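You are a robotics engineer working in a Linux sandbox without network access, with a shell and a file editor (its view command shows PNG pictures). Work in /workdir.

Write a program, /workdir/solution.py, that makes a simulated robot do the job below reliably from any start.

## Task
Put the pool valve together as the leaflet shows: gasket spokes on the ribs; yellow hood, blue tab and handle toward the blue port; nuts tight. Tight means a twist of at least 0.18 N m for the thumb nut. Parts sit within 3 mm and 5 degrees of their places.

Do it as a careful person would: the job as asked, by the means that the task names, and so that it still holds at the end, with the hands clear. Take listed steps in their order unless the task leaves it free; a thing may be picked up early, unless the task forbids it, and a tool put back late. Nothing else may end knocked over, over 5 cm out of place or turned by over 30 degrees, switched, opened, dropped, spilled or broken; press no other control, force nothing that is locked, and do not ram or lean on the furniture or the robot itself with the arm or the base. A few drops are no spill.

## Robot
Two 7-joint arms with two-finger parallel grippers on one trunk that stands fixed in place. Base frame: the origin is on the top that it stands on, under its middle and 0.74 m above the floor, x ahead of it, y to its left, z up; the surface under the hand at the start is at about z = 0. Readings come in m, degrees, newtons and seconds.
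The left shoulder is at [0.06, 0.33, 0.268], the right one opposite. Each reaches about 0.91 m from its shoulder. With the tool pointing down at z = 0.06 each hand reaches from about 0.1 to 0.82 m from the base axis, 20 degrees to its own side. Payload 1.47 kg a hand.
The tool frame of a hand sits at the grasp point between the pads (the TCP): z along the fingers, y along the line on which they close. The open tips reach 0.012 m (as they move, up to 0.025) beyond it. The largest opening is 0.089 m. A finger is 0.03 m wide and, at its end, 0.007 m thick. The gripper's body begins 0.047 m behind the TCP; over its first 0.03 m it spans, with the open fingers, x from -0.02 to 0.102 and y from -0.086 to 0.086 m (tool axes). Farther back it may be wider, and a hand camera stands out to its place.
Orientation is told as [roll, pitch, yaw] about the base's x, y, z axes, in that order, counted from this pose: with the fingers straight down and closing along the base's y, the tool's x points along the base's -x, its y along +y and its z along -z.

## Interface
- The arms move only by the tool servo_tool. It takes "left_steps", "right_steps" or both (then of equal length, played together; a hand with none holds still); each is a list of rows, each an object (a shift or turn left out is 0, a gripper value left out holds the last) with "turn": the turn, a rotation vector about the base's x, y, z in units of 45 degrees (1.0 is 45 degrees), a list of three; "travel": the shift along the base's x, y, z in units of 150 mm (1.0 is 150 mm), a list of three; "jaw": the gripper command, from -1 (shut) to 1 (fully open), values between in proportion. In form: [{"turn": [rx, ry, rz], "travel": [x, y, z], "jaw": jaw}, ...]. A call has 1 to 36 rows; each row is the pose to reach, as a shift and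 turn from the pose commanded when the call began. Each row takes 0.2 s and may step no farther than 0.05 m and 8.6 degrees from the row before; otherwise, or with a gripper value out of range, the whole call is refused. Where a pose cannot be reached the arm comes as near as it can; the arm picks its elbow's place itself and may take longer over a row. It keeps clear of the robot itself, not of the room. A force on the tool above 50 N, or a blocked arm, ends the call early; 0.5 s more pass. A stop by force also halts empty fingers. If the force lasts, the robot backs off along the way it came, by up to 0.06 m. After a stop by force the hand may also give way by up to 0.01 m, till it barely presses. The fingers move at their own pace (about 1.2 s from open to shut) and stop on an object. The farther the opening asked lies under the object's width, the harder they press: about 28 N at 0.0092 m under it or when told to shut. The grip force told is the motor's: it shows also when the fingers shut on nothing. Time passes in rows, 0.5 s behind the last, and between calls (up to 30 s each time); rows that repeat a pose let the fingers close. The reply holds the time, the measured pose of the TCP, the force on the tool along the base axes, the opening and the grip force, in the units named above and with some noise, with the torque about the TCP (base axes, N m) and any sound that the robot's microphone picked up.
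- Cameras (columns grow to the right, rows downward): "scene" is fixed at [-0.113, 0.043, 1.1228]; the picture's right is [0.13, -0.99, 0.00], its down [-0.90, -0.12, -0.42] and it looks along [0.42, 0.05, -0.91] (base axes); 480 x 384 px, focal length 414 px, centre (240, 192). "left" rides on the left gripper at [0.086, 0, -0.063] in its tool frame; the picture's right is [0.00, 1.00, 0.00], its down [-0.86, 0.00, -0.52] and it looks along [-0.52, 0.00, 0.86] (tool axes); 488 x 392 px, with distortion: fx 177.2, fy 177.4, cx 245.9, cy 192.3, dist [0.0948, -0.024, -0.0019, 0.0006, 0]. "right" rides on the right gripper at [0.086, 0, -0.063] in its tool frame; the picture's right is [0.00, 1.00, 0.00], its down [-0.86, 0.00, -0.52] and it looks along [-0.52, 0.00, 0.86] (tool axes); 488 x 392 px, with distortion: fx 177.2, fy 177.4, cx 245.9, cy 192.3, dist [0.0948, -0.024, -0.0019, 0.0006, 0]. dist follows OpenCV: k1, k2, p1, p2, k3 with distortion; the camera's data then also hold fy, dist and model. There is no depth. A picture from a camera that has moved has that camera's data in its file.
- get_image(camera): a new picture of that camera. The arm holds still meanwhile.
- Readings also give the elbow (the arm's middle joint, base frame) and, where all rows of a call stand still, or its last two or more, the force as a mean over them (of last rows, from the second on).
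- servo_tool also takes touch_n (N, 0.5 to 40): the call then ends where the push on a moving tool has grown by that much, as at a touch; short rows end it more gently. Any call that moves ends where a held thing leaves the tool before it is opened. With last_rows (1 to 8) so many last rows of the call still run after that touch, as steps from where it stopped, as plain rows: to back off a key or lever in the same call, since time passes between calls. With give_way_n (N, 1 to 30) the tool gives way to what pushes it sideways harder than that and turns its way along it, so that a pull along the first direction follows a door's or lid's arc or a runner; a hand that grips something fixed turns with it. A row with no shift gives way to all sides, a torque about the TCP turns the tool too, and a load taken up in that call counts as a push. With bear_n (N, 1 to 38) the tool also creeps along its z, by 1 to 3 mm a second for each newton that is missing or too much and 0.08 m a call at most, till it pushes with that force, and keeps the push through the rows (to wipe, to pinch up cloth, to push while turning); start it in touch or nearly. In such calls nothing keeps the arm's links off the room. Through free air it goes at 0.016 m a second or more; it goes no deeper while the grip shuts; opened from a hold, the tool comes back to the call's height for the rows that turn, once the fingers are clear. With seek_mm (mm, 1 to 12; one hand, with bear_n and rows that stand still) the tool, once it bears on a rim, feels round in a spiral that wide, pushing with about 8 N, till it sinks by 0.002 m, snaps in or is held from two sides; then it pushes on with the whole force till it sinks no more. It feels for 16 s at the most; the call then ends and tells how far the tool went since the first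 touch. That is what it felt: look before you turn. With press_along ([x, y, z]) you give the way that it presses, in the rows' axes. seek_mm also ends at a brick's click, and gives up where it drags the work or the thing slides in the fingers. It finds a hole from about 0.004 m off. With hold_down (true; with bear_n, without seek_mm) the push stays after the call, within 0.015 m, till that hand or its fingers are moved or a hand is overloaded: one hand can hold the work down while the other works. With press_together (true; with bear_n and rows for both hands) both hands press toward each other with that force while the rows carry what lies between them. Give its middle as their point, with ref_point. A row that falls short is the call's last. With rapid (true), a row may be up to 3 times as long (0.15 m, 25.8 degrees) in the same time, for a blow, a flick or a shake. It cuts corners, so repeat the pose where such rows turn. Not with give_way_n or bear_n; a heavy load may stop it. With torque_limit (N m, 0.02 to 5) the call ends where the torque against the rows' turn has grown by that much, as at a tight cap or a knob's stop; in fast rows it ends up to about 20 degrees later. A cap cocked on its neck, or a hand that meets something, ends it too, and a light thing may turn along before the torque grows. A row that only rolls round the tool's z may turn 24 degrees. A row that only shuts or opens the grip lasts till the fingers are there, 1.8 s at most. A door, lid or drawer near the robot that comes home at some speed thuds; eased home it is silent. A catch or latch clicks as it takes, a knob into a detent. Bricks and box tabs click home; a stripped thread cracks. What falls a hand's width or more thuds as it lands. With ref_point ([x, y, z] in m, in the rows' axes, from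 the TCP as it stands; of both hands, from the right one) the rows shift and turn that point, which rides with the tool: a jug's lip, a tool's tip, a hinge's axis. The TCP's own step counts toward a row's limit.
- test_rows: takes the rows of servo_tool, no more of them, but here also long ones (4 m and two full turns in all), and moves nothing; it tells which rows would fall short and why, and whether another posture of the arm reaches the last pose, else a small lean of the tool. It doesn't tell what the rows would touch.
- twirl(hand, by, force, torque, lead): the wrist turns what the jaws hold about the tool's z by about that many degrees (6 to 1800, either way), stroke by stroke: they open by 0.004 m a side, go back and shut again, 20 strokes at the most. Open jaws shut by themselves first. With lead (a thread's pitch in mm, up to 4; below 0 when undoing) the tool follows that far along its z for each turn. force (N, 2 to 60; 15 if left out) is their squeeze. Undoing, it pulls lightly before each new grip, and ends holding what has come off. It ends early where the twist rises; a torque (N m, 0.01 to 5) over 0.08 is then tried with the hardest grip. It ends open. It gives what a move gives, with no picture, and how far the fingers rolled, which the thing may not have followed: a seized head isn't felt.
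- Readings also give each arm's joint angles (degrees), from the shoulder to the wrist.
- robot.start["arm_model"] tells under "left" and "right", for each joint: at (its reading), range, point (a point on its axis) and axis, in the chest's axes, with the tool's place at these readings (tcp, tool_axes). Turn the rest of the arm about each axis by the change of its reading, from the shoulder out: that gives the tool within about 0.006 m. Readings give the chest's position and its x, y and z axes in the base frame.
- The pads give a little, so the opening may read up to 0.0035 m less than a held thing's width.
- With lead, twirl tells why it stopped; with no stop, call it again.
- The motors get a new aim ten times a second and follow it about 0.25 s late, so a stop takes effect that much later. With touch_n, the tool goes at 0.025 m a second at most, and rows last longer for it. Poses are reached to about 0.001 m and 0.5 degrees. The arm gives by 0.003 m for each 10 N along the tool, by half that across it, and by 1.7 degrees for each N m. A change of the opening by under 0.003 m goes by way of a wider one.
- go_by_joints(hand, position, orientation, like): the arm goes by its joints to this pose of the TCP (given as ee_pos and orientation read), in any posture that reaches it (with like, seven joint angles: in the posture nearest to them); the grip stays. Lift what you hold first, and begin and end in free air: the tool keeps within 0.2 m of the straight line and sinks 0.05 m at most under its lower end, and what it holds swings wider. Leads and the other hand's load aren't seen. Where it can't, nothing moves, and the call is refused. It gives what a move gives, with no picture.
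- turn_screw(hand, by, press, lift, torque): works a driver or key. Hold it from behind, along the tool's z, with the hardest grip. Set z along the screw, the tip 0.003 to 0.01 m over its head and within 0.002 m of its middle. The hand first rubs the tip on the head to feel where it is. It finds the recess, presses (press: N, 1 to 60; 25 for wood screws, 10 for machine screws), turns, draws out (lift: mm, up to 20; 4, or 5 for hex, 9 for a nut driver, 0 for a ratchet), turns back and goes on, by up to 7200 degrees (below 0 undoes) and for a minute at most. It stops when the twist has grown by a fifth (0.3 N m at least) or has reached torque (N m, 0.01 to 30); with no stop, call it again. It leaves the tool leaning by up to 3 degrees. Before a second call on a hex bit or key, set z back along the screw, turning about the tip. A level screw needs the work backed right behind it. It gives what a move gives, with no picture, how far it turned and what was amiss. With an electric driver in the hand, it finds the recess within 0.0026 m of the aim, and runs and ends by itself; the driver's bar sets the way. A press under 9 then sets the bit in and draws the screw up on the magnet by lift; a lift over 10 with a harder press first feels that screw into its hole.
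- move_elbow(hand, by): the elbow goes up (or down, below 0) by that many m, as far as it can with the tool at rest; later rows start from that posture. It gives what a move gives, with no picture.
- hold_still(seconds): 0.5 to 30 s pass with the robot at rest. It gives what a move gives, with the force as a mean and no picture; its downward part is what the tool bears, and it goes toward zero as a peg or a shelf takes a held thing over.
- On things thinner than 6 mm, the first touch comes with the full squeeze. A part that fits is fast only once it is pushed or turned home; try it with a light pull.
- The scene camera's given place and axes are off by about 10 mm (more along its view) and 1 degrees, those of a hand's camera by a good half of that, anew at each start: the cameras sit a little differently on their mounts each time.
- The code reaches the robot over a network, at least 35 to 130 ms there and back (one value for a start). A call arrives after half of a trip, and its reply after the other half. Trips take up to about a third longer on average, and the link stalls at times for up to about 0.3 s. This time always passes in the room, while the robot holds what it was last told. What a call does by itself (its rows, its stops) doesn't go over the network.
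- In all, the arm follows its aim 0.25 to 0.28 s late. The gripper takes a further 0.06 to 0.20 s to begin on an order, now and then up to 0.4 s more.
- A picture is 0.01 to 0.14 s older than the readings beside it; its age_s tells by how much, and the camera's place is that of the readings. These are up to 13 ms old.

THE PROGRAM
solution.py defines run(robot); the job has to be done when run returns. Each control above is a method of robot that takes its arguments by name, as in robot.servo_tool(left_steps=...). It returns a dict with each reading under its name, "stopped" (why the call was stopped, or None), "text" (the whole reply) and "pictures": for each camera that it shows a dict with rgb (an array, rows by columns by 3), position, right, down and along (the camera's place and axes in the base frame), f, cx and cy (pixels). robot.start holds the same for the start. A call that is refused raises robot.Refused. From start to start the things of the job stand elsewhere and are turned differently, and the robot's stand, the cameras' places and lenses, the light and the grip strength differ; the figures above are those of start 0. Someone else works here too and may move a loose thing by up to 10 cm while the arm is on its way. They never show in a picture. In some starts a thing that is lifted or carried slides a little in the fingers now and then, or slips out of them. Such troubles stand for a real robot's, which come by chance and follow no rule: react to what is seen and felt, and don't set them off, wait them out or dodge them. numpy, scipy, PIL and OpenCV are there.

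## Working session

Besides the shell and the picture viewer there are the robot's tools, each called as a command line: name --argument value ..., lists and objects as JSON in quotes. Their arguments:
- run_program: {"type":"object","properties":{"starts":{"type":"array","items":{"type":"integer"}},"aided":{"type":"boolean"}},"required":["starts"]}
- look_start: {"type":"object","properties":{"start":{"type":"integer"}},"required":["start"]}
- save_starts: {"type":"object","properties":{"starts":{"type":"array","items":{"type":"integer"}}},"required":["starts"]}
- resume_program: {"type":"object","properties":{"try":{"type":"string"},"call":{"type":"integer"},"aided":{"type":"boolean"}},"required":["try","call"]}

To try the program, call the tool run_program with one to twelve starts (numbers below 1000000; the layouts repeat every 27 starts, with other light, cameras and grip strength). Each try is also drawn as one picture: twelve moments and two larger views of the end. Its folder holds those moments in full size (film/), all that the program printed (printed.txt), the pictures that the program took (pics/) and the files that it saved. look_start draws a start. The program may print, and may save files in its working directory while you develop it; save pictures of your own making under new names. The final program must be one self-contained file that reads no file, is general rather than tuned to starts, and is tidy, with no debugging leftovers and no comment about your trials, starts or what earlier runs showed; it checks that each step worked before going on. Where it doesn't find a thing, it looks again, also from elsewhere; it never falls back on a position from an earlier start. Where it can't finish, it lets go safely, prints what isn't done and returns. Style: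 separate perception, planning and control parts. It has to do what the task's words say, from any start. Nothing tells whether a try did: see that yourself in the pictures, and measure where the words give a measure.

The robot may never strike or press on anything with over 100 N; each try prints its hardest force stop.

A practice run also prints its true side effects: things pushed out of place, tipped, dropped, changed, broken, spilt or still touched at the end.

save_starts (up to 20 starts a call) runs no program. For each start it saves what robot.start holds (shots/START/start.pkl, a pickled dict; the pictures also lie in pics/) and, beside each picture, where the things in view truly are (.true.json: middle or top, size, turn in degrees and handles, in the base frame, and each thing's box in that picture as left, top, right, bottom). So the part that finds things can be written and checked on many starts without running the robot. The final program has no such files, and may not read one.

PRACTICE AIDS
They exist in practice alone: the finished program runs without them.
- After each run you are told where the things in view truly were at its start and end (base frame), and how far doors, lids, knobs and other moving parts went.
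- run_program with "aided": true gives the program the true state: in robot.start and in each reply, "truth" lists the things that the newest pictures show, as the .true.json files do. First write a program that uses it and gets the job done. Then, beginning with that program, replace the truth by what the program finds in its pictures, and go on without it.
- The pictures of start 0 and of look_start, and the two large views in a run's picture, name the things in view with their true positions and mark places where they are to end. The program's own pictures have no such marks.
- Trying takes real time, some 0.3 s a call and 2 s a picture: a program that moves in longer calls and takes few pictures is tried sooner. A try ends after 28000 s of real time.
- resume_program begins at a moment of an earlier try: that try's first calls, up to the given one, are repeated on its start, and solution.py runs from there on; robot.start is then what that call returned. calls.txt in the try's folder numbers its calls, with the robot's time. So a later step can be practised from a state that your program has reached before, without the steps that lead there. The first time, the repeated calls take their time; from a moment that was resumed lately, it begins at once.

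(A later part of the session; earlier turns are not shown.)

```bash
cd /workdir && cat src/f_reach.py src/g_plan.py
```

```text
# ======================================================================================
# Planning: where the arms can go, and by which way
# ======================================================================================


def stack(poses):
    return np.array([pose.p for pose in poses]), np.array([pose.R for pose in poses])


def facing(place, yaw, pitch=0.0):
    """A tool pose with the camera looking toward `yaw`; a positive pitch makes it look more steeply down."""
    return Pose(place, rotation(Z, yaw) @ rotation(Y, pitch) @ DOWN)


def aimed_at(target, distance, yaw, pitch=0.0):
    """The tool pose that has a target in the middle of the picture."""
    tool = facing((0, 0, 0), yaw, pitch)
    return tool.shifted(target - (tool @ CAMERA)(distance * Z))


def drawn_back(tool, by):
    return tool.shifted(-by * tool.R[:, 2])


class Linkage:
    """The joints of one arm."""

    def __init__(self, model, chest):
        self.zero, self.range = np.array(model["at"]), np.array(model["range"])
        self.points, self.axes = chest(model["point"]), unit(np.array(model["axis"]) @ chest.R.T)
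        self.tool, self.shoulder = chest @ Pose(model["tcp"], np.array(model["tool_axes"]).T), self.points[0]

    def forward(self, joints):
        """For rows of joint angles the tool's places and axes, and each joint's place and axis."""
        turns = np.radians(joints - self.zero)[..., None] * self.axes
        turns = Rotation.from_rotvec(turns.reshape(-1, 3)).as_matrix().reshape(-1, 7, 3, 3)
        R, p, points, axes = np.tile(np.eye(3), (len(turns), 1, 1)), 0, [], []
        for i in range(7):
            points.append(R @ self.points[i] + p)
            axes.append(R @ self.axes[i])
            R = R @ turns[:, i]
            p = points[-1] - R @ self.points[i]
        return R @ self.tool.p + p, R @ self.tool.R, np.stack(points, 1), np.stack(axes, 1)

    def solve(self, poses):
        """Joint angles with the elbow up for tool poses, and how many degrees they leave to a limit."""
        p, R = stack(poses)
        out = p - 0.2 * R[:, :, 2] - self.shoulder
        heading = np.degrees(np.arctan2(out[:, 1], out[:, 0]))
        joints = np.tile([0.0, 0, 0, 110, 0, 70, 0], (len(p), 1))
        joints[:, 0] = heading * np.sign(self.axes[0, 2])
        _, near, _, axes = self.forward(joints)
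        joints[:, 6] = np.einsum("ni,ni->n", Rotation.from_matrix(R @ near.transpose(0, 2, 1)).as_rotvec(True), axes[:, 6])
        for _ in range(40):
            at, near, points, axes = self.forward(joints)
            error = np.c_[p - at, 0.2 * Rotation.from_matrix(R @ near.transpose(0, 2, 1)).as_rotvec()]
            jacobian = np.concatenate([np.cross(axes, at[:, None] - points), 0.2 * axes], 2)
            upright_elbow = -0.3 * np.radians(joints) * (0, 0, 1, 0, 0.2, 0, 0)
            rest = error - np.einsum("nji,nj->ni", jacobian, upright_elbow)
            gram = jacobian.transpose(0, 2, 1) @ jacobian + 1e-5 * np.eye(6)
            step = np.degrees(upright_elbow + (jacobian @ np.linalg.solve(gram, rest[..., None]))[..., 0])
            joints = joints + step * 20 / np.maximum(np.abs(step).max(1, keepdims=True), 20)
            joints[:, 6] = wrap(joints[:, 6])
            joints[:, :6] = np.clip(joints[:, :6], *self.range[:6].T)
            if np.abs(step).max() < 0.1:
                break
        room = np.minimum(joints - self.range[:, 0], self.range[:, 1] - joints).min(1)
        return joints, np.where(np.linalg.norm(error, axis=1) < MM, room, -1)

    def posture_gap(self, first, second):
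        """How unlike two postures at one tool pose are; above 1 the elbow or the wrist is wound otherwise."""
        elbows = self.forward(np.array([first, second]))[2][:, 3]
        return max(np.linalg.norm(elbows[0] - elbows[1]) / 0.1, np.abs(first - second)[4:].max() / 45)

    def balls(self, joints):
        """Centres and radii of balls that cover the wrist, the forearm and the elbow."""
        points = self.forward(joints)[2]
        elbow, wrist, flange = points[:, 3], points[:, 5], points[:, 6]
        centres = [flange, (flange + wrist) / 2] + [wrist + share * (elbow - wrist) for share in (0, 0.25, 0.5, 0.75, 1)]
        return np.stack(centres, 1), np.array([45, 62, 55, 55, 55, 60, 70]) * MM

    def clearances(self, joints, obstacles):
        """Per posture the arm's least distance to the table and to the obstacles other than its own base."""
        centres, radii = self.balls(joints)
        foreign = [(shape, pose) for shape, pose in obstacles if np.linalg.norm((pose.p - self.shoulder)[:2]) > 0.01]
        return np.minimum(clearances(centres, radii, foreign), (centres[..., 2] - radii).min(1) - RESTS_TOP)


@lru_cache(maxsize=None)
def hand_balls(gap):
    """Centres in the tool frame and radii of balls that cover the gripper and its camera."""
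    inner, tip, balls = gap / 2 / MM, tip_reach(gap) / MM, []
    for s in (-1, 1):
        balls += [(x, s * (inner + y), tip - z, 0) for x in (-15, -7.5, 0, 7.5, 15) for y in (0, 7.5) for z in (0, 8, 20, 34)]
        balls += [(x, s * (inner + 12.5), tip - z, 0) for x in (-9, 0, 9) for z in (9, 24)]
        balls += [(x, s * (inner + 11), tip - 46, 8) for x in (-8, 8)]
        balls += [(0, s * (inner + 19), tip - 53, 10), (0, s * (inner + 26), tip - 61, 10), (0, s * (inner / 2 + 30), -65, 14)]
    balls += [(0, y, -69, 22) for y in (-30, -15, 0, 15, 30)] + [(0, 0, z, 48) for z in (-110, -145, -180)]
    balls += [(86, 0, -65, 21), (65, 0, -92, 14), (-35, 0, -100, 26)]
    balls = np.array(balls) * MM
    return balls[:, :3], balls[:, 3]


class Cloud:
    """An obstacle made of balls."""

    def __init__(self, centres, radii):
        self.centres, self.radii = centres, radii
        self.corners = np.vstack([centres - radii[:, None], centres + radii[:, None]])

    def distance(self, points):
        return (np.linalg.norm(points[:, None] - self.centres, axis=2) - self.radii).min(1)


def arm_cloud(linkage, joints, tool, gap):
    """The room that a hand and its arm take up."""
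    (hand, hand_radii), (arm, arm_radii) = hand_balls(round(gap, 3)), linkage.balls(joints[None])
    return Cloud(np.vstack([tool(hand), arm[0]]), np.r_[hand_radii, arm_radii]), Pose()


def clearances(centres, radii, obstacles, enough=0.04):
    """Per row of balls the least distance to the (shape, pose) obstacles, counted up to `enough`."""
    result = np.full(centres.shape[:2], enough)
    radii = np.broadcast_to(radii, result.shape)
    for shape, pose in obstacles:
        local = pose.inv(centres)
        box = np.maximum(local - shape.corners.max(0), shape.corners.min(0) - local).max(2)
        near = box - radii < enough
        if near.any():
            distance = np.maximum(shape.distance(local[near]), box[near])
            result[near] = np.minimum(result[near], distance - radii[near])
    return result.min(1)


def carried(poses, points):
    """Tool-frame points at each of the tool poses."""
    p, R = stack(poses)
    return points @ R.transpose(0, 2, 1) + p[:, None]


def hand_clearances(poses, gap, obstacles):
    centres, radii = hand_balls(round(gap, 3))
    return clearances(carried(poses, centres), radii, obstacles)


def hand_heights(poses, gap):
    centres, radii = hand_balls(round(gap, 3))
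    return (carried(poses, centres)[..., 2] - radii).min(1)


def strains(linkage, poses, obstacles):
    """Per tool pose a cost that grows toward the arm's limits, and is infinite where the arm cannot be."""
    joints, room = linkage.solve(poses)
    free = linkage.clearances(joints, obstacles)
    cost = ramp(room, 45, 5) + ramp(free, 0.04, 0.01) + 0.5 * ramp(joints[:, 3], 70, 30) + 0.001 * np.abs(joints[:, 6])
    return np.where((room > 5) & (free > 0.01), cost, np.inf)


def swing(linkage, start, goal, gap, load, obstacles, floor):
    """A way between two tool poses: up, round by the joints as low over the floor as is safe, and down.

    `load` holds tool-frame points of what is carried. Gives the poses on the way and the
    joint angles at the two ends of the swing, or None if there is no safe way.
    """
    centres, radii = hand_balls(round(gap, 3))
    centres, radii = np.vstack([centres, load]), np.r_[radii, np.zeros(len(load))]
    shares, best = np.linspace(0, 1, 25), (-np.inf, None)
    for height in np.arange(min(start.p[2], goal.p[2]), max(start.p[2], goal.p[2], 0.42) + 0.01, 0.02):
        ends = [pose.shifted(Z * max(0, height - pose.p[2])) for pose in (start, goal)]
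        joints, room = linkage.solve(ends)
        between = joints[0] + shares[:, None] * (joints[1] - joints[0])
        p, R = linkage.forward(between)[:2]
        p[:, 2] = ends[0].p[2] + shares * (ends[1].p[2] - ends[0].p[2])
        way = [ends[0]] + [Pose(*pose) for pose in zip(p[1:-1], R[1:-1])] + [ends[1]]
        points = carried(way, centres)
        free = np.minimum.reduce([clearances(points, radii, obstacles), linkage.clearances(between, obstacles),
                                  (points[..., 2] - radii).min(1) - floor])
        from_ends = np.linalg.norm(points - points[[0, -1], None], axis=3).max(2)
        wanted = np.minimum(0.025, (free[[0, -1], None] - 0.002 + 0.1 * from_ends).min(0))
        spare = (free - wanted).min()
        if spare > best[0] and room[1] >= 0 and free[-1] > 0 and (free > np.minimum(wanted, 0.006) - 0.002).all():
            best = spare, (way + [goal], joints)
            if spare >= 0:
                break
    return best[1]

# ======================================================================================
# Planning: how to hold each part, and where it goes
# ======================================================================================

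HOVER = 0.07
THREAD_LENGTH = 0.0065
STANCES = {"rotor": [rotation(X, 16)], "handle": [ON_SIDE, ON_SIDE.T, rotation(Y, -22)], "pin": [ON_SIDE], "nut": [FLAT, ON_SIDE]}
AROUND = [(np.array([*polar(1, turn), 0]), np.array([*polar(1, turn + 90), 0])) for turn in range(0, 180, 15)]


class Grip:
    """A way to hold a thing: the tool's pose in the thing's frame, and the width between the pads.

    It still holds if the fingers come to a stop up to `spare` short of that pose. A grip that is
    only planned asks for more `clearance` round the hand than one that has been taken.
    """

    def __init__(self, tool, point, width, opening, spare=0.0, cost=0.0, clearance=0.8 * MM):
        self.tool, self.point, self.width, self.opening = tool, point, width, opening
        self.spare, self.cost, self.clearance = spare, cost, clearance


def pinches(point, closing, down, width, play, depth, leans=(0,), rise=15.0, cost=0.0):
    """Grips round a point (mm), with the camera on either side and the tool leaning about the closing line.

    The pads' lowest corner passes the point by `depth`; at the point their edge lies at most `rise` higher.
    """
    grips = []
    for y in (closing, -closing):
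        for lean in leans:
            z = rotation(y, lean) @ down
            x, sine, cosine = np.cross(y, z), np.sin(np.radians(abs(lean))), np.cos(np.radians(lean))
            along = min(15.0, rise / max(sine, 1e-6))
            edge = np.add(point, (depth - along * sine) * down) + (15 - along) * np.sign(lean) * x
            place = edge * MM - tip_reach(width * MM) * z
            grips.append(Grip(Pose(place, np.c_[x, y, z]), np.multiply(point, MM), width * MM, (width + play) * MM,
                              max(2.5, 0.7 * min(depth, 8)) * MM, cost + abs(lean) / 30))
    return grips


def round_pinches(height, width, play, depth, leans, rise=15.0, cost=0.0):
    return [grip for _, closing in AROUND
            for grip in pinches((0, 0, height), closing, -Z, width, play, depth, leans, rise, cost)]


def slanted_pinches(height, width):
    """Grips that serve a short cylinder both when it stands and when it lies."""
    return [grip for out, closing in AROUND[::6] for side in (-1, 1) for end in (-1, 1)
            for grip in pinches((0, 0, height), closing, unit(side * out + end * Z), width, 14, 0.5, cost=2.0)]


def over_cheeks(down):
    """Grips on the back of the pin's head, which lean so that the pads pass over the cheeks of its cradle."""
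    grips = pinches((0, 0, -16), np.cross(Z, down), down, 16, 5, 6.3, (-18, 18))
    return [grip for grip in grips if grip.tool.R[2, 2] > 0]


@lru_cache(maxsize=None)
def grips_for(name, raised):
    """The grips for a kind of thing; `raised` tells that it lies on a wooden rest."""
    few, many = (0, -15, 15), (0, -15, 15, -28, 28)
    if name == "gasket":
        return [grip for turn in range(0, 360, 60) for grip in pinches(
            (*polar(30, turn), 4), np.array([*polar(1, turn + 90), 0]), -Z, 7.1, 7.5, 2.7, few)]
    if name == "rotor":
        return pinches((0, 0, 79), Y, -Z, 7.6, 24, 9, many) + round_pinches(50, 17.8, 20, 14, (0, -20, 20, -40, 40), cost=1.0)
    if name == "washer":
        return round_pinches(3, 34, 16, 1.8, many, rise=1.8)
    if name == "spring":
        return round_pinches(12, 30, 16, 6, many, rise=5) + slanted_pinches(12, 30)
    if name == "cover":
        return round_pinches(26, 52, 22, 13, many)
    if name == "nut":
        return round_pinches(11.5, 25.2, 16, 7, many, rise=5) + slanted_pinches(11.5, 25.2) + [
            grip for _, closing in AROUND[::6] for grip in pinches((0, 0, 11.5), closing, Z, 25.2, 14, 4.3, (-45, 45), 4.3)]
    if name == "handle":
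        return [grip for x, cost in ((-4, 0), (32, 0.6)) for grip in pinches((x, 0, 12), Y, -Z, 25.2, 17, 8, many, cost=cost)] + [
            grip for x, z, width, cost in ((33, 12, 22.8, 0), (95, 17, 17.2, 0.6)) for side in (-Y, Y)
            for grip in pinches((x, 0, z), Z, side, width, 18, 8, many, cost=cost)] + [
            grip for side in (-Y, Y) for grip in pinches((63.7, 0, -17.5), X, side, 19.7, 14, 7, cost=2.5)]
    return [grip for down in (X, Y, -X, -Y) for grip in over_cheeks(down) + (
        [] if raised else pinches((0, 0, -16), np.cross(Z, down), down, 16, 12, 4.5))]


class Seat:
    """Where a part belongs on the valve, and the way along which it gets there from `run` m before.

    The hand brings it to within `short` m of there, and something else does the rest.
    """

    def __init__(self, name, pose, run, way=-Z, short=0.0):
        self.kind, self.pose, self.way, self.back = KINDS[name], pose, way, -way * (run - short)
        self.part, self.turns = None, 0
        self.goals = [pose.shifted(-way * short) @ upright(0, 0, 0, turn) for turn in range(0, 360, self.kind.period or 15)]

    def miss(self, pose):
        """By how many m and degrees a part at this pose is off the seat; a small part's play counts less."""
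        local = self.pose.inv @ pose
        twist = abs(wrap(local.yaw, self.kind.period)) if self.kind.period else 0.0
        if self.kind.shape.small:
            return np.linalg.norm(local.p * (0.6, 0.6, 1.2)), 0.6 * local.tilt
        return np.linalg.norm(local.p), np.hypot(local.tilt, twist)

    def fits(self, pose, most_shift=0.004, most_turn=4.0):
        shift, turn = self.miss(pose)
        return shift < most_shift and turn < most_turn

    def engages(self, pose):
        """Whether a part at this pose is somewhere on its way in."""
        off = pose.p - self.goals[0].p
        return np.linalg.norm(np.cross(off, self.way)) < 0.008 and (self.back - off) @ self.way < 0


def seats_on(body):
    """The leaflet's steps in their order; x of the body points to its blue port."""
    def at(height, place=(0, 0)):
        return body @ Pose(np.array([place[0], place[1], height]) * MM)

    return [Seat("gasket", at(50), 0.044), Seat("rotor", at(60), 0.036), Seat("washer", at(78.3), 0.079, short=0.002),
            Seat("spring", at(84.3), 0.073), Seat("cover", at(85), 0.071),
            *[Seat("nut", at(93, stud), 0.02, short=THREAD_LENGTH) for stud in STUDS], Seat("handle", at(127), 0.03),
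            Seat("pin", at(139.4, (0, -12.2)) @ Pose(R=rotation(X, -90)), 0.038, way=body.R @ Y)]


class Planner:
    """Rates one arm's poses among the obstacles; a cost is infinite where something cannot be done.

    `shortfalls` lists the poses that the arm has failed to reach.
    """

    def __init__(self, linkage, obstacles, table, shortfalls):
        self.linkage, self.obstacles, self.table, self.shortfalls = linkage, obstacles, table, shortfalls

    def risks(self, tools):
        """Per tool pose a cost for being near the other arm's base, or like a pose that was not reached."""
        p, R = stack(tools)
        from_base = carried(tools, np.array([-0.15 * Z, CAMERA.p]))[..., :2] - self.linkage.shoulder[:2] * (1, -1)
        cost = 2 * ramp(np.linalg.norm(from_base, axis=2) + (0, 0.04), 0.24, 0.16).max(1)
        for pose in self.shortfalls:
            cost += 3 * ramp(np.linalg.norm(p - pose.p, axis=1), 0.1, 0.03) * ramp((R * pose.R).sum((1, 2)), 1.5, 2.9)
        return cost

    def costs(self, tools, gap, backs, least=0.8 * MM):
        """Per tool pose the cost of being there and of backing away from it by its vector."""
        tools, backs = np.array(tools), np.broadcast_to(backs, (len(tools), 3))
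        line = [[tool.shifted(share * back) for tool, back in zip(tools, backs)] for share in (0, 0.2, 0.5, 1)]
        free = np.min([hand_clearances(poses, gap, self.obstacles) for poses in line], axis=0)
        lean = np.array([180 - tool.tilt for tool in tools])
        costs = np.where((free > least) & (hand_heights(tools, gap) > 0.5 * MM) & (lean < 65),
                         ramp(free, least + 0.007, least) + lean / 40, np.inf)
        fine = np.flatnonzero(np.isfinite(costs))
        if len(fine):
            ends = [poses[i] for poses in (line[0], line[-1]) for i in fine]
            costs[fine] += (strains(self.linkage, ends, self.obstacles) + self.risks(ends)).reshape(2, -1).max(0)
        return costs

    def pick_costs(self, thing, grips):
        costs = np.array([grip.cost for grip in grips])
        for opening in {grip.opening for grip in grips}:
            group = [i for i, grip in enumerate(grips) if grip.opening == opening]
            tools = [thing.pose @ grips[i].tool for i in group]
            costs[group] += self.costs(tools, opening, [-HOVER * tool.R[:, 2] for tool in tools])
            points = carried(tools, hand_balls(round(opening, 3))[0])
            near_rest = ramp(self.table.from_rests(points), 0.012, 0.002) * (points[..., 2] < RESTS_TOP)
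            costs[group] += near_rest.sum(1) / 8
            p, R = stack(tools)
            for miss in thing.misses:
                alike = ramp(np.abs(R[:, :, 1] @ miss.R[:, 1]), 0.75, 1) * ramp(R[:, :, 2] @ miss.R[:, 2], 0.9, 1)
                costs[group] += 1.5 * alike * ramp(np.linalg.norm(p - miss.p, axis=1), 0.025, 0.005)
        return costs

    def best_placing(self, grip, goals, back):
        """The cost and the best of the goals for a thing that is held with this grip."""
        costs = self.costs([goal @ grip.tool for goal in goals], grip.opening, back, grip.clearance)
        return costs.min(), goals[costs.argmin()]

    def free_spots(self, kind, near, count=3):
        """Places on the bare table where a thing may be set down, roomy ones near a point first."""
        spots = table_grid(WORK_AREA, 0.03).reshape(-1, 3)
        reach = np.linalg.norm((spots - self.linkage.shoulder)[:, :2], axis=1)
        spots = spots[(reach > 0.25) & (reach < 0.55) & (self.table.inside(spots) > 0.12) & (spots[:, 0] > 0.15)]
        room = np.minimum(self.table.from_clutter(spots), clearances(spots[:, None] + 0.005 * Z, 0.0, self.obstacles, 0.2))
        room -= kind.shape.radius
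        order = np.argsort(np.linalg.norm(spots - near, axis=1) + ramp(room, 0.06, 0.0))
        return spots[order][room[order] > 0.005][:count]

    def best_look(self, poses, gap=FULL_GAP):
        """The first of the poses that is easy to reach, else the easiest, else None."""
        costs = self.costs(poses, gap, 0.02 * Z, least=0.012) - [(180 - pose.tilt) / 40 for pose in poses]
        return poses[(np.maximum(costs, 0.6) + 0.01 * np.arange(len(poses))).argmin()] if np.isfinite(costs.min()) else None


def grips_agree(first, second):
    """Whether two hands can hold a thing at once with these grips, and each can come and go."""
    if angle_between(first.tool.R[:, 2], second.tool.R[:, 2]) < 70:
        return False
    for staying, moving in ((first, second), (second, first)):
        centres, radii = hand_balls(round(staying.width + 0.006, 3))
        line = [drawn_back(moving.tool, by) for by in (0, 0.015, 0.04)]
        if hand_clearances(line, moving.opening, [(Cloud(centres, radii), staying.tool)]).min() < 0.005:
            return False
    return True


def best_meeting(giver, taker, given, taken, thing):
    """The cost and the pose of a thing at which two hands, leaning evenly, can both hold it."""
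    level = Rotation.align_vectors([-Z], [unit(given.R[:, 2] + taken.R[:, 2])])[0].as_matrix()
    across, apart = level @ (taken.R[:, 2] - given.R[:, 2]), giver.linkage.shoulder - taker.linkage.shoulder
    square_on = np.degrees(np.arctan2(apart[1], apart[0]) - np.arctan2(across[1], across[0]))
    poses = [Pose((x, y, z), rotation(Z, square_on + turn) @ level) for x in (0.3, 0.38, 0.46) for y in (-0.12, 0, 0.12)
             for z in (0.13, 0.21) for turn in (0, -25, 25)]
    costs = np.array([np.linalg.norm(pose.p - thing.middle) + 4 * pose.p[2] for pose in poses])
    for planner, holds in ((giver, given), (taker, taken)):
        tools = [pose @ holds for pose in poses]
        costs += planner.costs(tools, 0.045, [-HOVER * tool.R[:, 2] for tool in tools], least=0.025)
    costs[clearances(carried(poses, thing.kind.shape.corners), 0.0, giver.obstacles) < 0.02] = np.inf
    return costs.min(), poses[costs.argmin()]


class Leg:
    """Where a held thing goes next: onto its seat, into the other hand with the grip `taken`, or onto the table."""

    def __init__(self, cost, goal=None, seat=None, taken=None):
        self.cost, self.goal, self.seat, self.taken = cost, goal, seat, taken


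def cheapest(legs):
    return min(legs, key=lambda leg: leg.cost, default=Leg(np.inf))


class Routes:
    """The ways for a thing to go, best first: straight to its seat, through the other hand, or by the table.

    `planners` has a planner for each of the two hands. Without a seat the thing is only put aside,
    and one whose hold is in doubt goes by the table if it can.
    """

    def __init__(self, planners, thing, seat):
        self.planners, self.thing, self.seat = planners, thing, seat
        self.grips = grips_for(thing.kind.name, 0.013 < thing.middle[2] < RESTS_TOP)
        onward = [self.to_seat, self.to_other_hand] if seat else []
        aside = [partial(self.to_table, stance) for stance in STANCES.get(thing.kind.name, [FLAT])]
        self.ways = aside + onward if thing.doubts > 1 else onward + aside

    def to_seat(self, hand, grip):
        return Leg(*self.planners[hand].best_placing(grip, self.seat.goals, self.seat.back), seat=self.seat)

    def to_other_hand(self, hand, grip):
        other = next(other for other in self.planners if other is not hand)
        offers = sorted(((taken.cost + self.to_seat(other, taken).cost, taken) for taken in self.grips
                         if grips_agree(grip, taken)), key=by_score)
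        legs = []
        for onward, taken in offers[:3]:
            cost, meeting = best_meeting(self.planners[hand], self.planners[other], grip.tool, taken.tool, self.thing)
            legs.append(Leg(cost + onward, meeting, taken=taken))
        return cheapest(legs)

    def to_table(self, stance, hand, grip):
        kind, planner = self.thing.kind, self.planners[hand]
        spins = [stance @ rotation(Z, spin) for spin in range(0, 360, 360 if kind.period else 90)]
        spin = min(spins, key=lambda R: (R @ grip.tool.R)[2, 2])
        rests = [resting(kind.shape, rotation(Z, yaw) @ spin) for yaw in range(0, 360, 30)]
        goals = [rest.shifted(spot) for spot in planner.free_spots(kind, self.thing.middle) for rest in rests]
        if not goals:
            return Leg(np.inf)
        drop = max(0.0, MM - hand_heights([goals[0] @ grip.tool], grip.opening)[0])
        cost, goal = planner.best_placing(grip, [goal.shifted(drop * Z) for goal in goals], HOVER * Z)
        return Leg(cost + drop / 0.005 if drop < 0.008 else np.inf, goal)

    def next_leg(self, hand, grip):
        """The best leg for a thing that is in hand, or None."""
        legs = (way(hand, grip) for way in self.ways)
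        return next((leg for leg in legs if np.isfinite(leg.cost)), None)

    def best_pick(self, surcharges):
        """The hand and the grip with which the best way begins, or None."""
        picks = sorted(((cost + surcharges[hand], hand, grip) for hand, planner in self.planners.items()
                        for cost, grip in zip(planner.pick_costs(self.thing, self.grips), self.grips)
                        if np.isfinite(cost)), key=by_score)
        for way in self.ways:
            least, best = np.inf, None
            for cost, hand, grip in picks[:80]:
                if cost + 0.3 < least and (best is None or way != self.to_other_hand or cost < picks[0][0] + 0.7):
                    total = cost + way(hand, grip).cost
                    if total < least:
                        least, best = total, (hand, grip)
            if best:
                note("choose", self.thing.kind.name, self.thing.pose, getattr(way, "__name__", "table"), least, best[0].side, self.thing.pose @ best[1].tool)
                return best
        return None
```

```bash
cd /workdir && cat src/e_scene.py src/b_models.py; ls runs | tail -14; for s in 4 10 11; do grep -n "REFUSED" -B6 -A3 runs/022_start$s/notes.txt | cut -c1-260 | tail -14; done
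```

```text
# ======================================================================================
# Perception: what is where
# ======================================================================================

STOCK = {"leaflet": 1, "body": 1, "cover": 1, "rotor": 1, "gasket": 1, "handle": 1, "nut": 4, "washer": 1, "spring": 1, "pin": 1}
LOOK_ALIKES = (("leaflet",), ("body",), ("cover",), ("rotor",), ("gasket",), ("handle",), ("nut",), ("washer", "spring", "pin"))
FAINT = 0.3
VALVE_FLOORS = (0.058, 0.085)


class Thing:
    """A thing at its last known pose, with the near views that show it there.

    `misses` lists the tool poses at which the fingers failed to take it, and `doubts` counts
    the signs that it is not held as supposed.
    """

    def __init__(self, kind, pose):
        self.kind, self.pose, self.views, self.misses = kind, kind.canonical(pose), [], []
        self.placed, self.astray, self.doubts = False, False, 0

    @property
    def corners(self):
        return self.pose(self.kind.shape.corners)

    @property
    def middle(self):
        return self.pose(self.kind.shape.middle)


class Scene:
    """The things found so far, each where it was last seen."""

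    def __init__(self, shoulders):
        self.fixtures = [(POLE, Pose())] + [(ARM_BASE, upright(*shoulder[:2])) for shoulder in shoulders]
        self.things, self.mistakes, self.walls, self.table = [], [], [], None

    def all(self, name):
        return [thing for thing in self.things if thing.kind.name == name]

    def one(self, name):
        return self.all(name)[0]

    def missing(self, names=STOCK):
        return [name for name in names if len(self.all(name)) < STOCK[name]]

    def loose(self, name=None):
        return [thing for thing in self.things if not thing.placed and thing.kind.name not in ("body", "leaflet")
                and name in (None, thing.kind.name)]

    def riders(self, thing):
        """The small loose things that lie on top of a large one."""
        def rides(other):
            around = other.middle + other.kind.shape.radius * np.c_[PROBES[::10], np.zeros(50)] * 0.7
            below = np.vstack([around - depth * Z for depth in (0.004, 0.008, 0.012, 0.016)])
            higher = thing.pose.inv(other.middle)[2] > 0.006 and thing.pose.tilt < 45
            return higher and thing.kind.shape.distance(thing.pose.inv(below)).min() < 0

        return [other for other in self.loose() if other.kind.shape.small and not thing.kind.shape.small and rides(other)]

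    def over_valve(self, place, margin=0.0):
        return any(np.linalg.norm((place - body.pose.p)[:2]) < 0.09 + margin for body in self.all("body"))

    def solids(self, *without):
        return self.fixtures + [(thing.kind.shape, thing.pose) for thing in self.things if thing not in without]

    def fence_in(self):
        """Sets bounds at the table's two ends, beyond which other furniture may stand."""
        low, high = self.table.span
        self.walls = [(WALL, upright(0, high)), (WALL, upright(0, low, yaw=180))]

    def finder(self, views, *without):
        return Finder(views, self.solids(*without), self.table)

    def take_stock(self, views, names=STOCK, box=WORK_AREA):
        """Adds those of the missing things that the views show."""
        for group in LOOK_ALIKES:
            sightings = [(rating, Thing(KINDS[name], pose)) for name in self.missing(names) if name in group
                         for rating, pose in self.finder(views).search(KINDS[name], box, STOCK[name] - len(self.all(name)))]
            for rating, thing in sorted(sightings, key=by_score, reverse=True):
                taken = any(np.linalg.norm(thing.middle - other.middle) < 0.02 for other in self.things
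                            if other.kind.name in group)
                if rating > FAINT and not taken and self.missing([thing.kind.name]):
                    note("stock", thing.kind.name, round(rating, 2), thing.pose)
                    self.things.append(thing)

    def trust(self, kind, pose):
        """Less than 1 where such a thing was supposed before and then not found."""
        middle = pose(kind.shape.middle)
        return 0.8 ** sum(wrong is kind and np.linalg.norm(middle - at) < 0.015 for wrong, at in self.mistakes)

    def sightings(self, views, kind, place):
        """(rating, pose) of things of a kind round a place, on the table or, if the place is up there, on the valve."""
        found = self.finder(views).search(kind, square(place, 0.2)) if views else []
        if views and self.over_valve(place, 0.04) and place[2] > RESTS_TOP:
            box = square(self.one("body").pose.p, 0.1)
            found += [(rating * ramp(rating, 0.3, 0.65), pose) for floor in VALVE_FLOORS
                      for rating, pose in self.finder(views).search(kind, box, 1, floor) if self.over_valve(pose(kind.shape.middle))]
        return [(rating * self.trust(kind, pose), pose) for rating, pose in found]

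    def track(self, thing, *views):
        """Finds a thing anew with further near views; gives the rating.

        If the newest view alone shows it better elsewhere, it was moved after the others were taken.
        """
        kind, eye = thing.kind, views[-1].eye.p
        thing.views = thing.views[-2:] + list(views)
        rating, pose = self.finder(thing.views, thing).follow(kind, thing.pose)
        for fresh in (list(views), [views[-1]]):
            if rating < kind.sure + 0.1 and len(fresh) < len(thing.views):
                newer, moved = self.finder(fresh, thing).follow(kind, thing.pose)
                aside = np.cross(moved(kind.shape.middle) - thing.middle, unit(thing.middle - eye))
                if newer > rating + 0.1 and np.linalg.norm(aside) > 0.008:
                    rating, pose, thing.views = newer, moved, fresh
        note("  track", kind.name, rating, pose, len(thing.views))
        if rating > FAINT:
            thing.pose = kind.canonical(pose)
        return rating

    def forget(self, thing):
        self.things.remove(thing)
        self.mistakes.append((thing.kind, thing.middle))

    def refit_leaflet(self, views):
        """Places the leaflet anew, erring toward the work."""
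        leaflet = self.one("leaflet")
        near = self.finder(views, leaflet).nearest(LEAFLET, leaflet.middle * (1, 1, 0), 6)
        guess = near.best_shift(leaflet.kind, upright(*leaflet.pose.p[:2], 0, leaflet.pose.yaw), 0.02)[1]
        pose = near.sight(leaflet.kind, guess, stiffness((15, 15, 0.1, 0.05, 0.05, 5)), (6, 4, 2.5, 1.5))[1]
        leaflet.pose = pose.shifted(-0.004 * pose.R[:, 1])

    def calibrate(self, views):
        """Fits the valve body and the cameras' mounts together; gives the share of edges found."""
        body, cameras = self.one("body"), list({id(view.camera): view.camera for view in views}.values())
        body.pose, support = fit(BODY, upright(*body.pose.p[:2], 0, body.pose.yaw), views,
                                 stiffness((10, 10, 0.02, 0.01, 0.01, 5)), self.solids(body), (5, 3, 2, 1.2, 0.8, 0.7), cameras)
        return support

# ======================================================================================
# Models: the gripper and the things on the table (solids in mm)
# ======================================================================================

FULL_GAP = 0.0889
CAMERA = Pose((0.0862, 0, -0.063), np.array([(0, 1, 0), (-0.8552, 0, -0.5183), (-0.5183, 0, 0.8552)]).T)
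DOWN = np.diag([-1.0, 1.0, -1.0])


def tip_reach(gap):
    """How far the finger tips stand beyond the TCP at this opening."""
    return np.sqrt(0.055 ** 2 - (gap / 2 - 0.009) ** 2) - 0.0299


def polar(radius, degrees):
    return radius * np.cos(np.radians(degrees)), radius * np.sin(np.radians(degrees))


def link(a, b, radius, half_width):
    return Solid([(x, *np.add(end, polar(radius, turn))) for x in (-half_width, half_width)
                  for end in (a, b) for turn in range(0, 360, 45)], "black")


def slab(outline, half_width, colour):
    """An outline in x and z, spread evenly to both sides in y."""
    return Solid([(x, y, z) for x, z in outline for y in (-half_width, half_width)], colour)


@lru_cache(maxsize=None)
def fingers(gap):
    inner, tip, solids = gap / 2 / MM, tip_reach(gap) / MM - 0.8, []
    for s in (-1, 1):
        joint, elbow = (s * (inner + 11), tip - 46), (s * (inner + 26), tip - 61)
        solids += [block((-14.8, 14.8), (s * inner, s * (inner + 7.5)), (tip - 39, tip), "black"),
                   block((-9, 9), (s * (inner + 5), s * (inner + 12.5)), (tip - 46, tip - 9), "black"),
                   link(joint, (s * 20, -76), 7.5, 15), link(joint, elbow, 7, 7), link(elbow, (s * 35, -91), 7, 7)]
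    return Shape(*solids, block((-20, 20), (-50, 50), (-80, -47), "white"))


STUDS = [np.array([*polar(75, turn), 0]) for turn in (45, 225, 135, 315)]
BODY = Shape(
    barrel(83.6, (0, 5.5), "beige"), barrel(65, (1, 84), "beige"), barrel(87.7, (74.7, 85), "beige"),
    barrel(57.9, (50, 120), None), barrel((57.9, 60.8), (80.9, 85), None), barrel(50.1, (8, 50), None),
    *[block((-55, 55), (-4.45, 4.45), (7, 50), "beige", turn) for turn in (0, 60, 120)],
    barrel(13.3, (7, 50), "beige"), barrel(5.8, (12, 50), None),
    *[barrel(2.7, (85, 105.6), "steel", at) for at in STUDS],
    *[barrel(radius, span, colour, (0, 0, 42), axis) for axis, ring in ((X, "blue"), (Y, "black"), (-X, "black"))
      for radius, span, colour in ((27.5, (87.5, 105.5), ring), (15.5, (87.5, 105.5), None))])
GASKET = Shape(barrel(56.4, (0, 8), "black"), barrel(50, (0, 8), None),
               *[block((-54, 54), (-3.55, 3.55), (0, 8), "black", turn) for turn in (0, 60, 120)],
               barrel(13.1, (0, 8), "black"), barrel(6, (0, 8), None))
ROTOR = Shape(
    barrel(55, (-2, 8), "grey"), barrel(17.8, (8, 18.3), "grey"), barrel(8.9, (18.3, 67), "grey"),
    barrel(4.5, (-16, -2), "grey"), slab([(s * x, z) for s in (-1, 1) for x, z in ((7.6, 67), (7.6, 87.2), (4.8, 90))], 3.8, "grey"),
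    barrel(3.8, (-3.8, 3.8), None, (0, 0, 79.5), Y),
    Solid([(*polar(r, turn), z) for turn in (-32, 0, 32)
           for r, z in ((18.6, 8), (18.6, 18.3), (54.8, 8), (48.3, 18.3))], "yellow"))
WASHER = Shape(barrel(17, (0, 6), "white"), barrel(10.1, (0, 6), None))
SPRING = Shape(barrel(15, (0, 24), "steel"), barrel(11.7, (0, 24), None))
COVER = Shape(barrel(87.7, (0, 8), "black"), barrel(26, (8, 40.5), "black"), barrel(9.5, (0, 41), None),
              *[barrel(3.3, (0, 8.3), None, at) for at in STUDS], prism([(80, -13), (80, 13), (104, 0)], (2, 10), "blue"))
NUT = Shape(barrel(7.5, (0, 6), "brass"), barrel(12.6, (6, 17), "brass"), barrel(3.3, (0, 16), None),
            barrel((3.3, 4.2), (16, 17), None))
HANDLE = Shape(
    slab([(-19.7, 0), (-19.7, 23.6), (9, 23.6), (9, 0)], 12.2, "red"),
    slab([(9, 0), (9, 23.6), (71.8, 21.4), (71.8, 3.4)], 12.2, "red"),
    slab([(71.8, 3.4), (71.8, 21.4), (112.3, 26.1), (112.3, 13.8)], 12.2, "red"),
    slab([(51.6, 5), (74.4, 5), (63.3, -33.9), (70.1, -33.9)], 3.5, "red"),
    block((-8.3, 8.3), (-4.6, 4.6), (0, 23.6), None), barrel(3.8, (-12.2, 12.2), None, (0, 0, 12.3), Y))
PIN = Shape(barrel(8, (-15.6, 0), "steel"), barrel(3, (0, 28.6), "steel"), barrel((3, 1.5), (28.6, 31.2), "steel"))
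LEAFLET = Shape(Solid([(x, y, z) for x in (-210, 210) for y, z in ((-96, 0), (45, 265), (50, 265), (96, 0))], "grey"))
ARM_BASE = Shape(barrel(69, (0, 16), "white"), barrel(55, (16, 200), "white"), barrel(64, (200, 320), "white"))
OWN_COLUMN = Shape(barrel(80, (60, 320), "white"))
OTHER_COLUMN = Shape(barrel(100, (120, 560), "white"))
WALL = Shape(block((-1000, 1000), (15, 300), (0, 380), "white"), block((-1000, 1000), (100, 300), (380, 900), "white"))
RESTS_TOP = 0.033
POLE = Shape(block((-130, 55), (-45, 45), (0, 130), "black"), block((-130, 10), (-30, 30), (130, 900), "black"))


def resting(shape, R):
    """The pose in which a shape with this attitude touches z = 0 and has its middle over the origin."""
    x, y, _ = R @ shape.middle
    return Pose((-x, -y, -(shape.corners @ R[2]).min()), R)


class Kind:
    """A sort of thing: its shape, its symmetry about z in degrees (0: round) and how it may rest.

    `rests` lists attitudes, each with the height of its support; `mark` is a second colour
    that tells which way the thing points.
    """

    def __init__(self, name, shape, colour, period, yaw_step, rests=((np.eye(3), 0),), mark=None, sure=0.6):
        self.name, self.shape, self.colour, self.period, self.mark = name, shape, colour, period, mark
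        self.yaw_step, self.sure, self.resting_poses = yaw_step, sure, []
        self.supports = {support * MM for _, support in rests}
        for attitude, support in rests:
            for yaw in np.arange(0, max(period, 1) if abs(attitude[2, 2]) > 0.999 else 360, yaw_step):
                self.resting_poses.append(resting(shape, rotation(Z, yaw) @ attitude).shifted(support * MM * Z))

    def canonical(self, pose):
        """The same placement, told with z up where both ends are alike, and x level where a round thing lies."""
        if self.name in ("gasket", "washer", "spring") and pose.tilt > 90:
            pose = pose @ Pose(2 * self.shape.middle[2] * Z, rotation(X, 180))
        if not self.period:
            axis = pose.R[:, 2]
            x = unit(np.cross(Z if abs(axis[2]) < 0.9 else Y, axis))
            pose = Pose(pose.p, np.c_[x, np.cross(axis, x), axis])
        return pose


FLAT, ON_SIDE = np.eye(3), rotation(X, 90)
KINDS = {kind.name: kind for kind in (
    Kind("body", BODY, "beige", 360, 15, mark="blue", sure=0.4),
    Kind("leaflet", LEAFLET, "grey", 360, 8, sure=0.5),
    Kind("gasket", GASKET, "black", 60, 10, ((FLAT, 0), (FLAT, 12)), sure=0.5),
    Kind("rotor", ROTOR, "grey", 360, 30, [(FLAT, 6)] + [
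        (rotation((*polar(1, way), 0), lean), 0) for lean, step in ((17, 45), (120, 90)) for way in range(0, 360, step)],
        mark="yellow"),
    Kind("washer", WASHER, "white", 0, 45),
    Kind("spring", SPRING, "steel", 0, 30, ((FLAT, 0), (ON_SIDE, 0)), sure=0.7),
    Kind("cover", COVER, "black", 360, 15, mark="blue", sure=0.5),
    Kind("nut", NUT, "brass", 0, 24, [(rotation(X, lean), 0) for lean in (0, 180, 90, 50)]),
    Kind("handle", HANDLE, "red", 360, 15, ((ON_SIDE, 0), (ON_SIDE.T, 0), (FLAT, 0), (rotation(Y, -22), 0))),
    Kind("pin", PIN, "steel", 0, 20, ((ON_SIDE, 10), (ON_SIDE, 0)), sure=0.5))}
019_start6
020_start10
020_start11
020_start15
020_start17
020_start4
020_start5
021_start0
022_start10
022_start11
022_start17
022_start20
022_start4
022_start5
286- 608.8   insert [0.67 1.14 1.4 ] [ 0.1483 -0.1048  0.0342] [ 0.7  0.5 -1.2] stopped in row 21 (left hand): the force on the tool changed by as much as was asked; the commanded pose now lies on the row's line, as far along as the tool got 
287- 613.0 travel left (342.9 303.1 163.0 y-0.0 t180.0) [0.001 0.2  ] [-17. -36.  22. 158.  15.  57.  -7.] [  5. -35.  -0. 156.  -0.  59.   5.] None 
288- 618.5   settled [0.0002 0.0001 0.0004] [ 0.2    -0.1     0.0002] 
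289- 625.5   stroke (343.4 302.8 122.4 y178.1 t179.9) 0.0241 [ 0.1 -0.5  0.6] [  17.  -29.  -12.  162.   -8.   46. -170.] 
290- 629.2   stroke (343.4 301.9 123.9 y116.4 t179.6) 0.0239 [0.2 5.3 2.6] [  98. -116.  -63.  153.  -78.  125. -176.] 
291- 632.2   stroke (343.7 301.1 124.6 y115.9 t179.3) 0.0238 [ 0.9  2.9 -0.1] [  98. -115.  -63.  153.  -78.  125. -176.] 
292: 632.2 REFUSED 324 servo_tool row 2 steps farther than a row can; nothing moved 
293- 635.0 END real 1105 cpu 34.57 
437- 947.7   insert [ 1.88 -2.29 -1.12] [ 0.1072 -0.0611 -0.1892] [ 0.64 -2.38  5.65] stopped in row 1 (right hand): it sank and bears again, or is held from two sides; the commanded pose is now the measured one 
438- 947.7   insert [ 1.88 -2.29 -1.12] [ 0.1072 -0.0611 -0.1892] [ 0.64 -2.38  5.65] stopped in row 1 (right hand): it sank and bears again, or is held from two sides; the commanded pose is now the measured one 
439- 953.5 travel right (430.9 -479.9 300.0 y-22.0 t175.0) [0.001 0.4  ] [ -8. -20. -12. 126.  -4.  69.   4.] [-22. -19.  -0. 126.   0.  69.  -0.] None 
440- 957.2 travel left (235.2 -100.6 163.0 y-60.0 t180.0) [0.001 0.1  ] [ 26.   4.  43. 124.  -4.  52.  11.] [ 68.   2.  -0. 122.   0.  56.   8.] None 
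441- 961.2   settled [-0.0001  0.0006  0.0004] [ 0.   0.  -0.4] 
442- 969.4   stroke (236.6 -102.7 123.3 y138.5 t179.6) 0.0241 [ 3.1 -3.5  0.3] [  85.    8.  -18.  127.    3.   46. -156.] 
443: 969.4 REFUSED 456 servo_tool row 2 steps farther than a row can; nothing moved 
444- 972.2 END real 1687 cpu 46.71 
273- 566.2 travel right (366.4 -587.1 300.0 y-40.0 t175.0) [0.002  0.3606] [-28. -19. -10. 126.  -4.  69.   3.] [-40. -19.   0. 126.   0.  69.   0.] None 
274- 570.0 travel left (343.3 -197.3 163.0 y-60.0 t180.0) [0.0019 0.1414] [ 42.  30.  24.  90. -13.  63.  10.] [62. 28. -0. 90.  0. 62.  2.] None 
275- 573.1   settled [-0.0006 -0.0001 -0.0001] [ 0.3232 -0.1598 -0.0005] 
276- 580.3   stroke (343.8 -197.4 124.3 y135.7 t179.3) 0.024 [ 0.1 -0.9  2.9] [  22.   42.   52.   92.  -36.   63. -141.] 
277- 585.5   stroke (343.0 -196.3 121.9 y85.2 t179.6) 0.0257 [-0.8  3.1  1.9] [  11.   83.   98.   88.  -83.   98. -175.] 
278- 588.0   stroke (342.8 -197.0 121.3 y84.8 t179.7) 0.0256 [ 2.9 -0.4 -0.6] [  12.   88.  103.   88.  -89.  103. -176.] 
279: 588.0 REFUSED 307 servo_tool row 2 steps farther than a row can; nothing moved 
280- 589.6 END real 1038 cpu 35.13 
```

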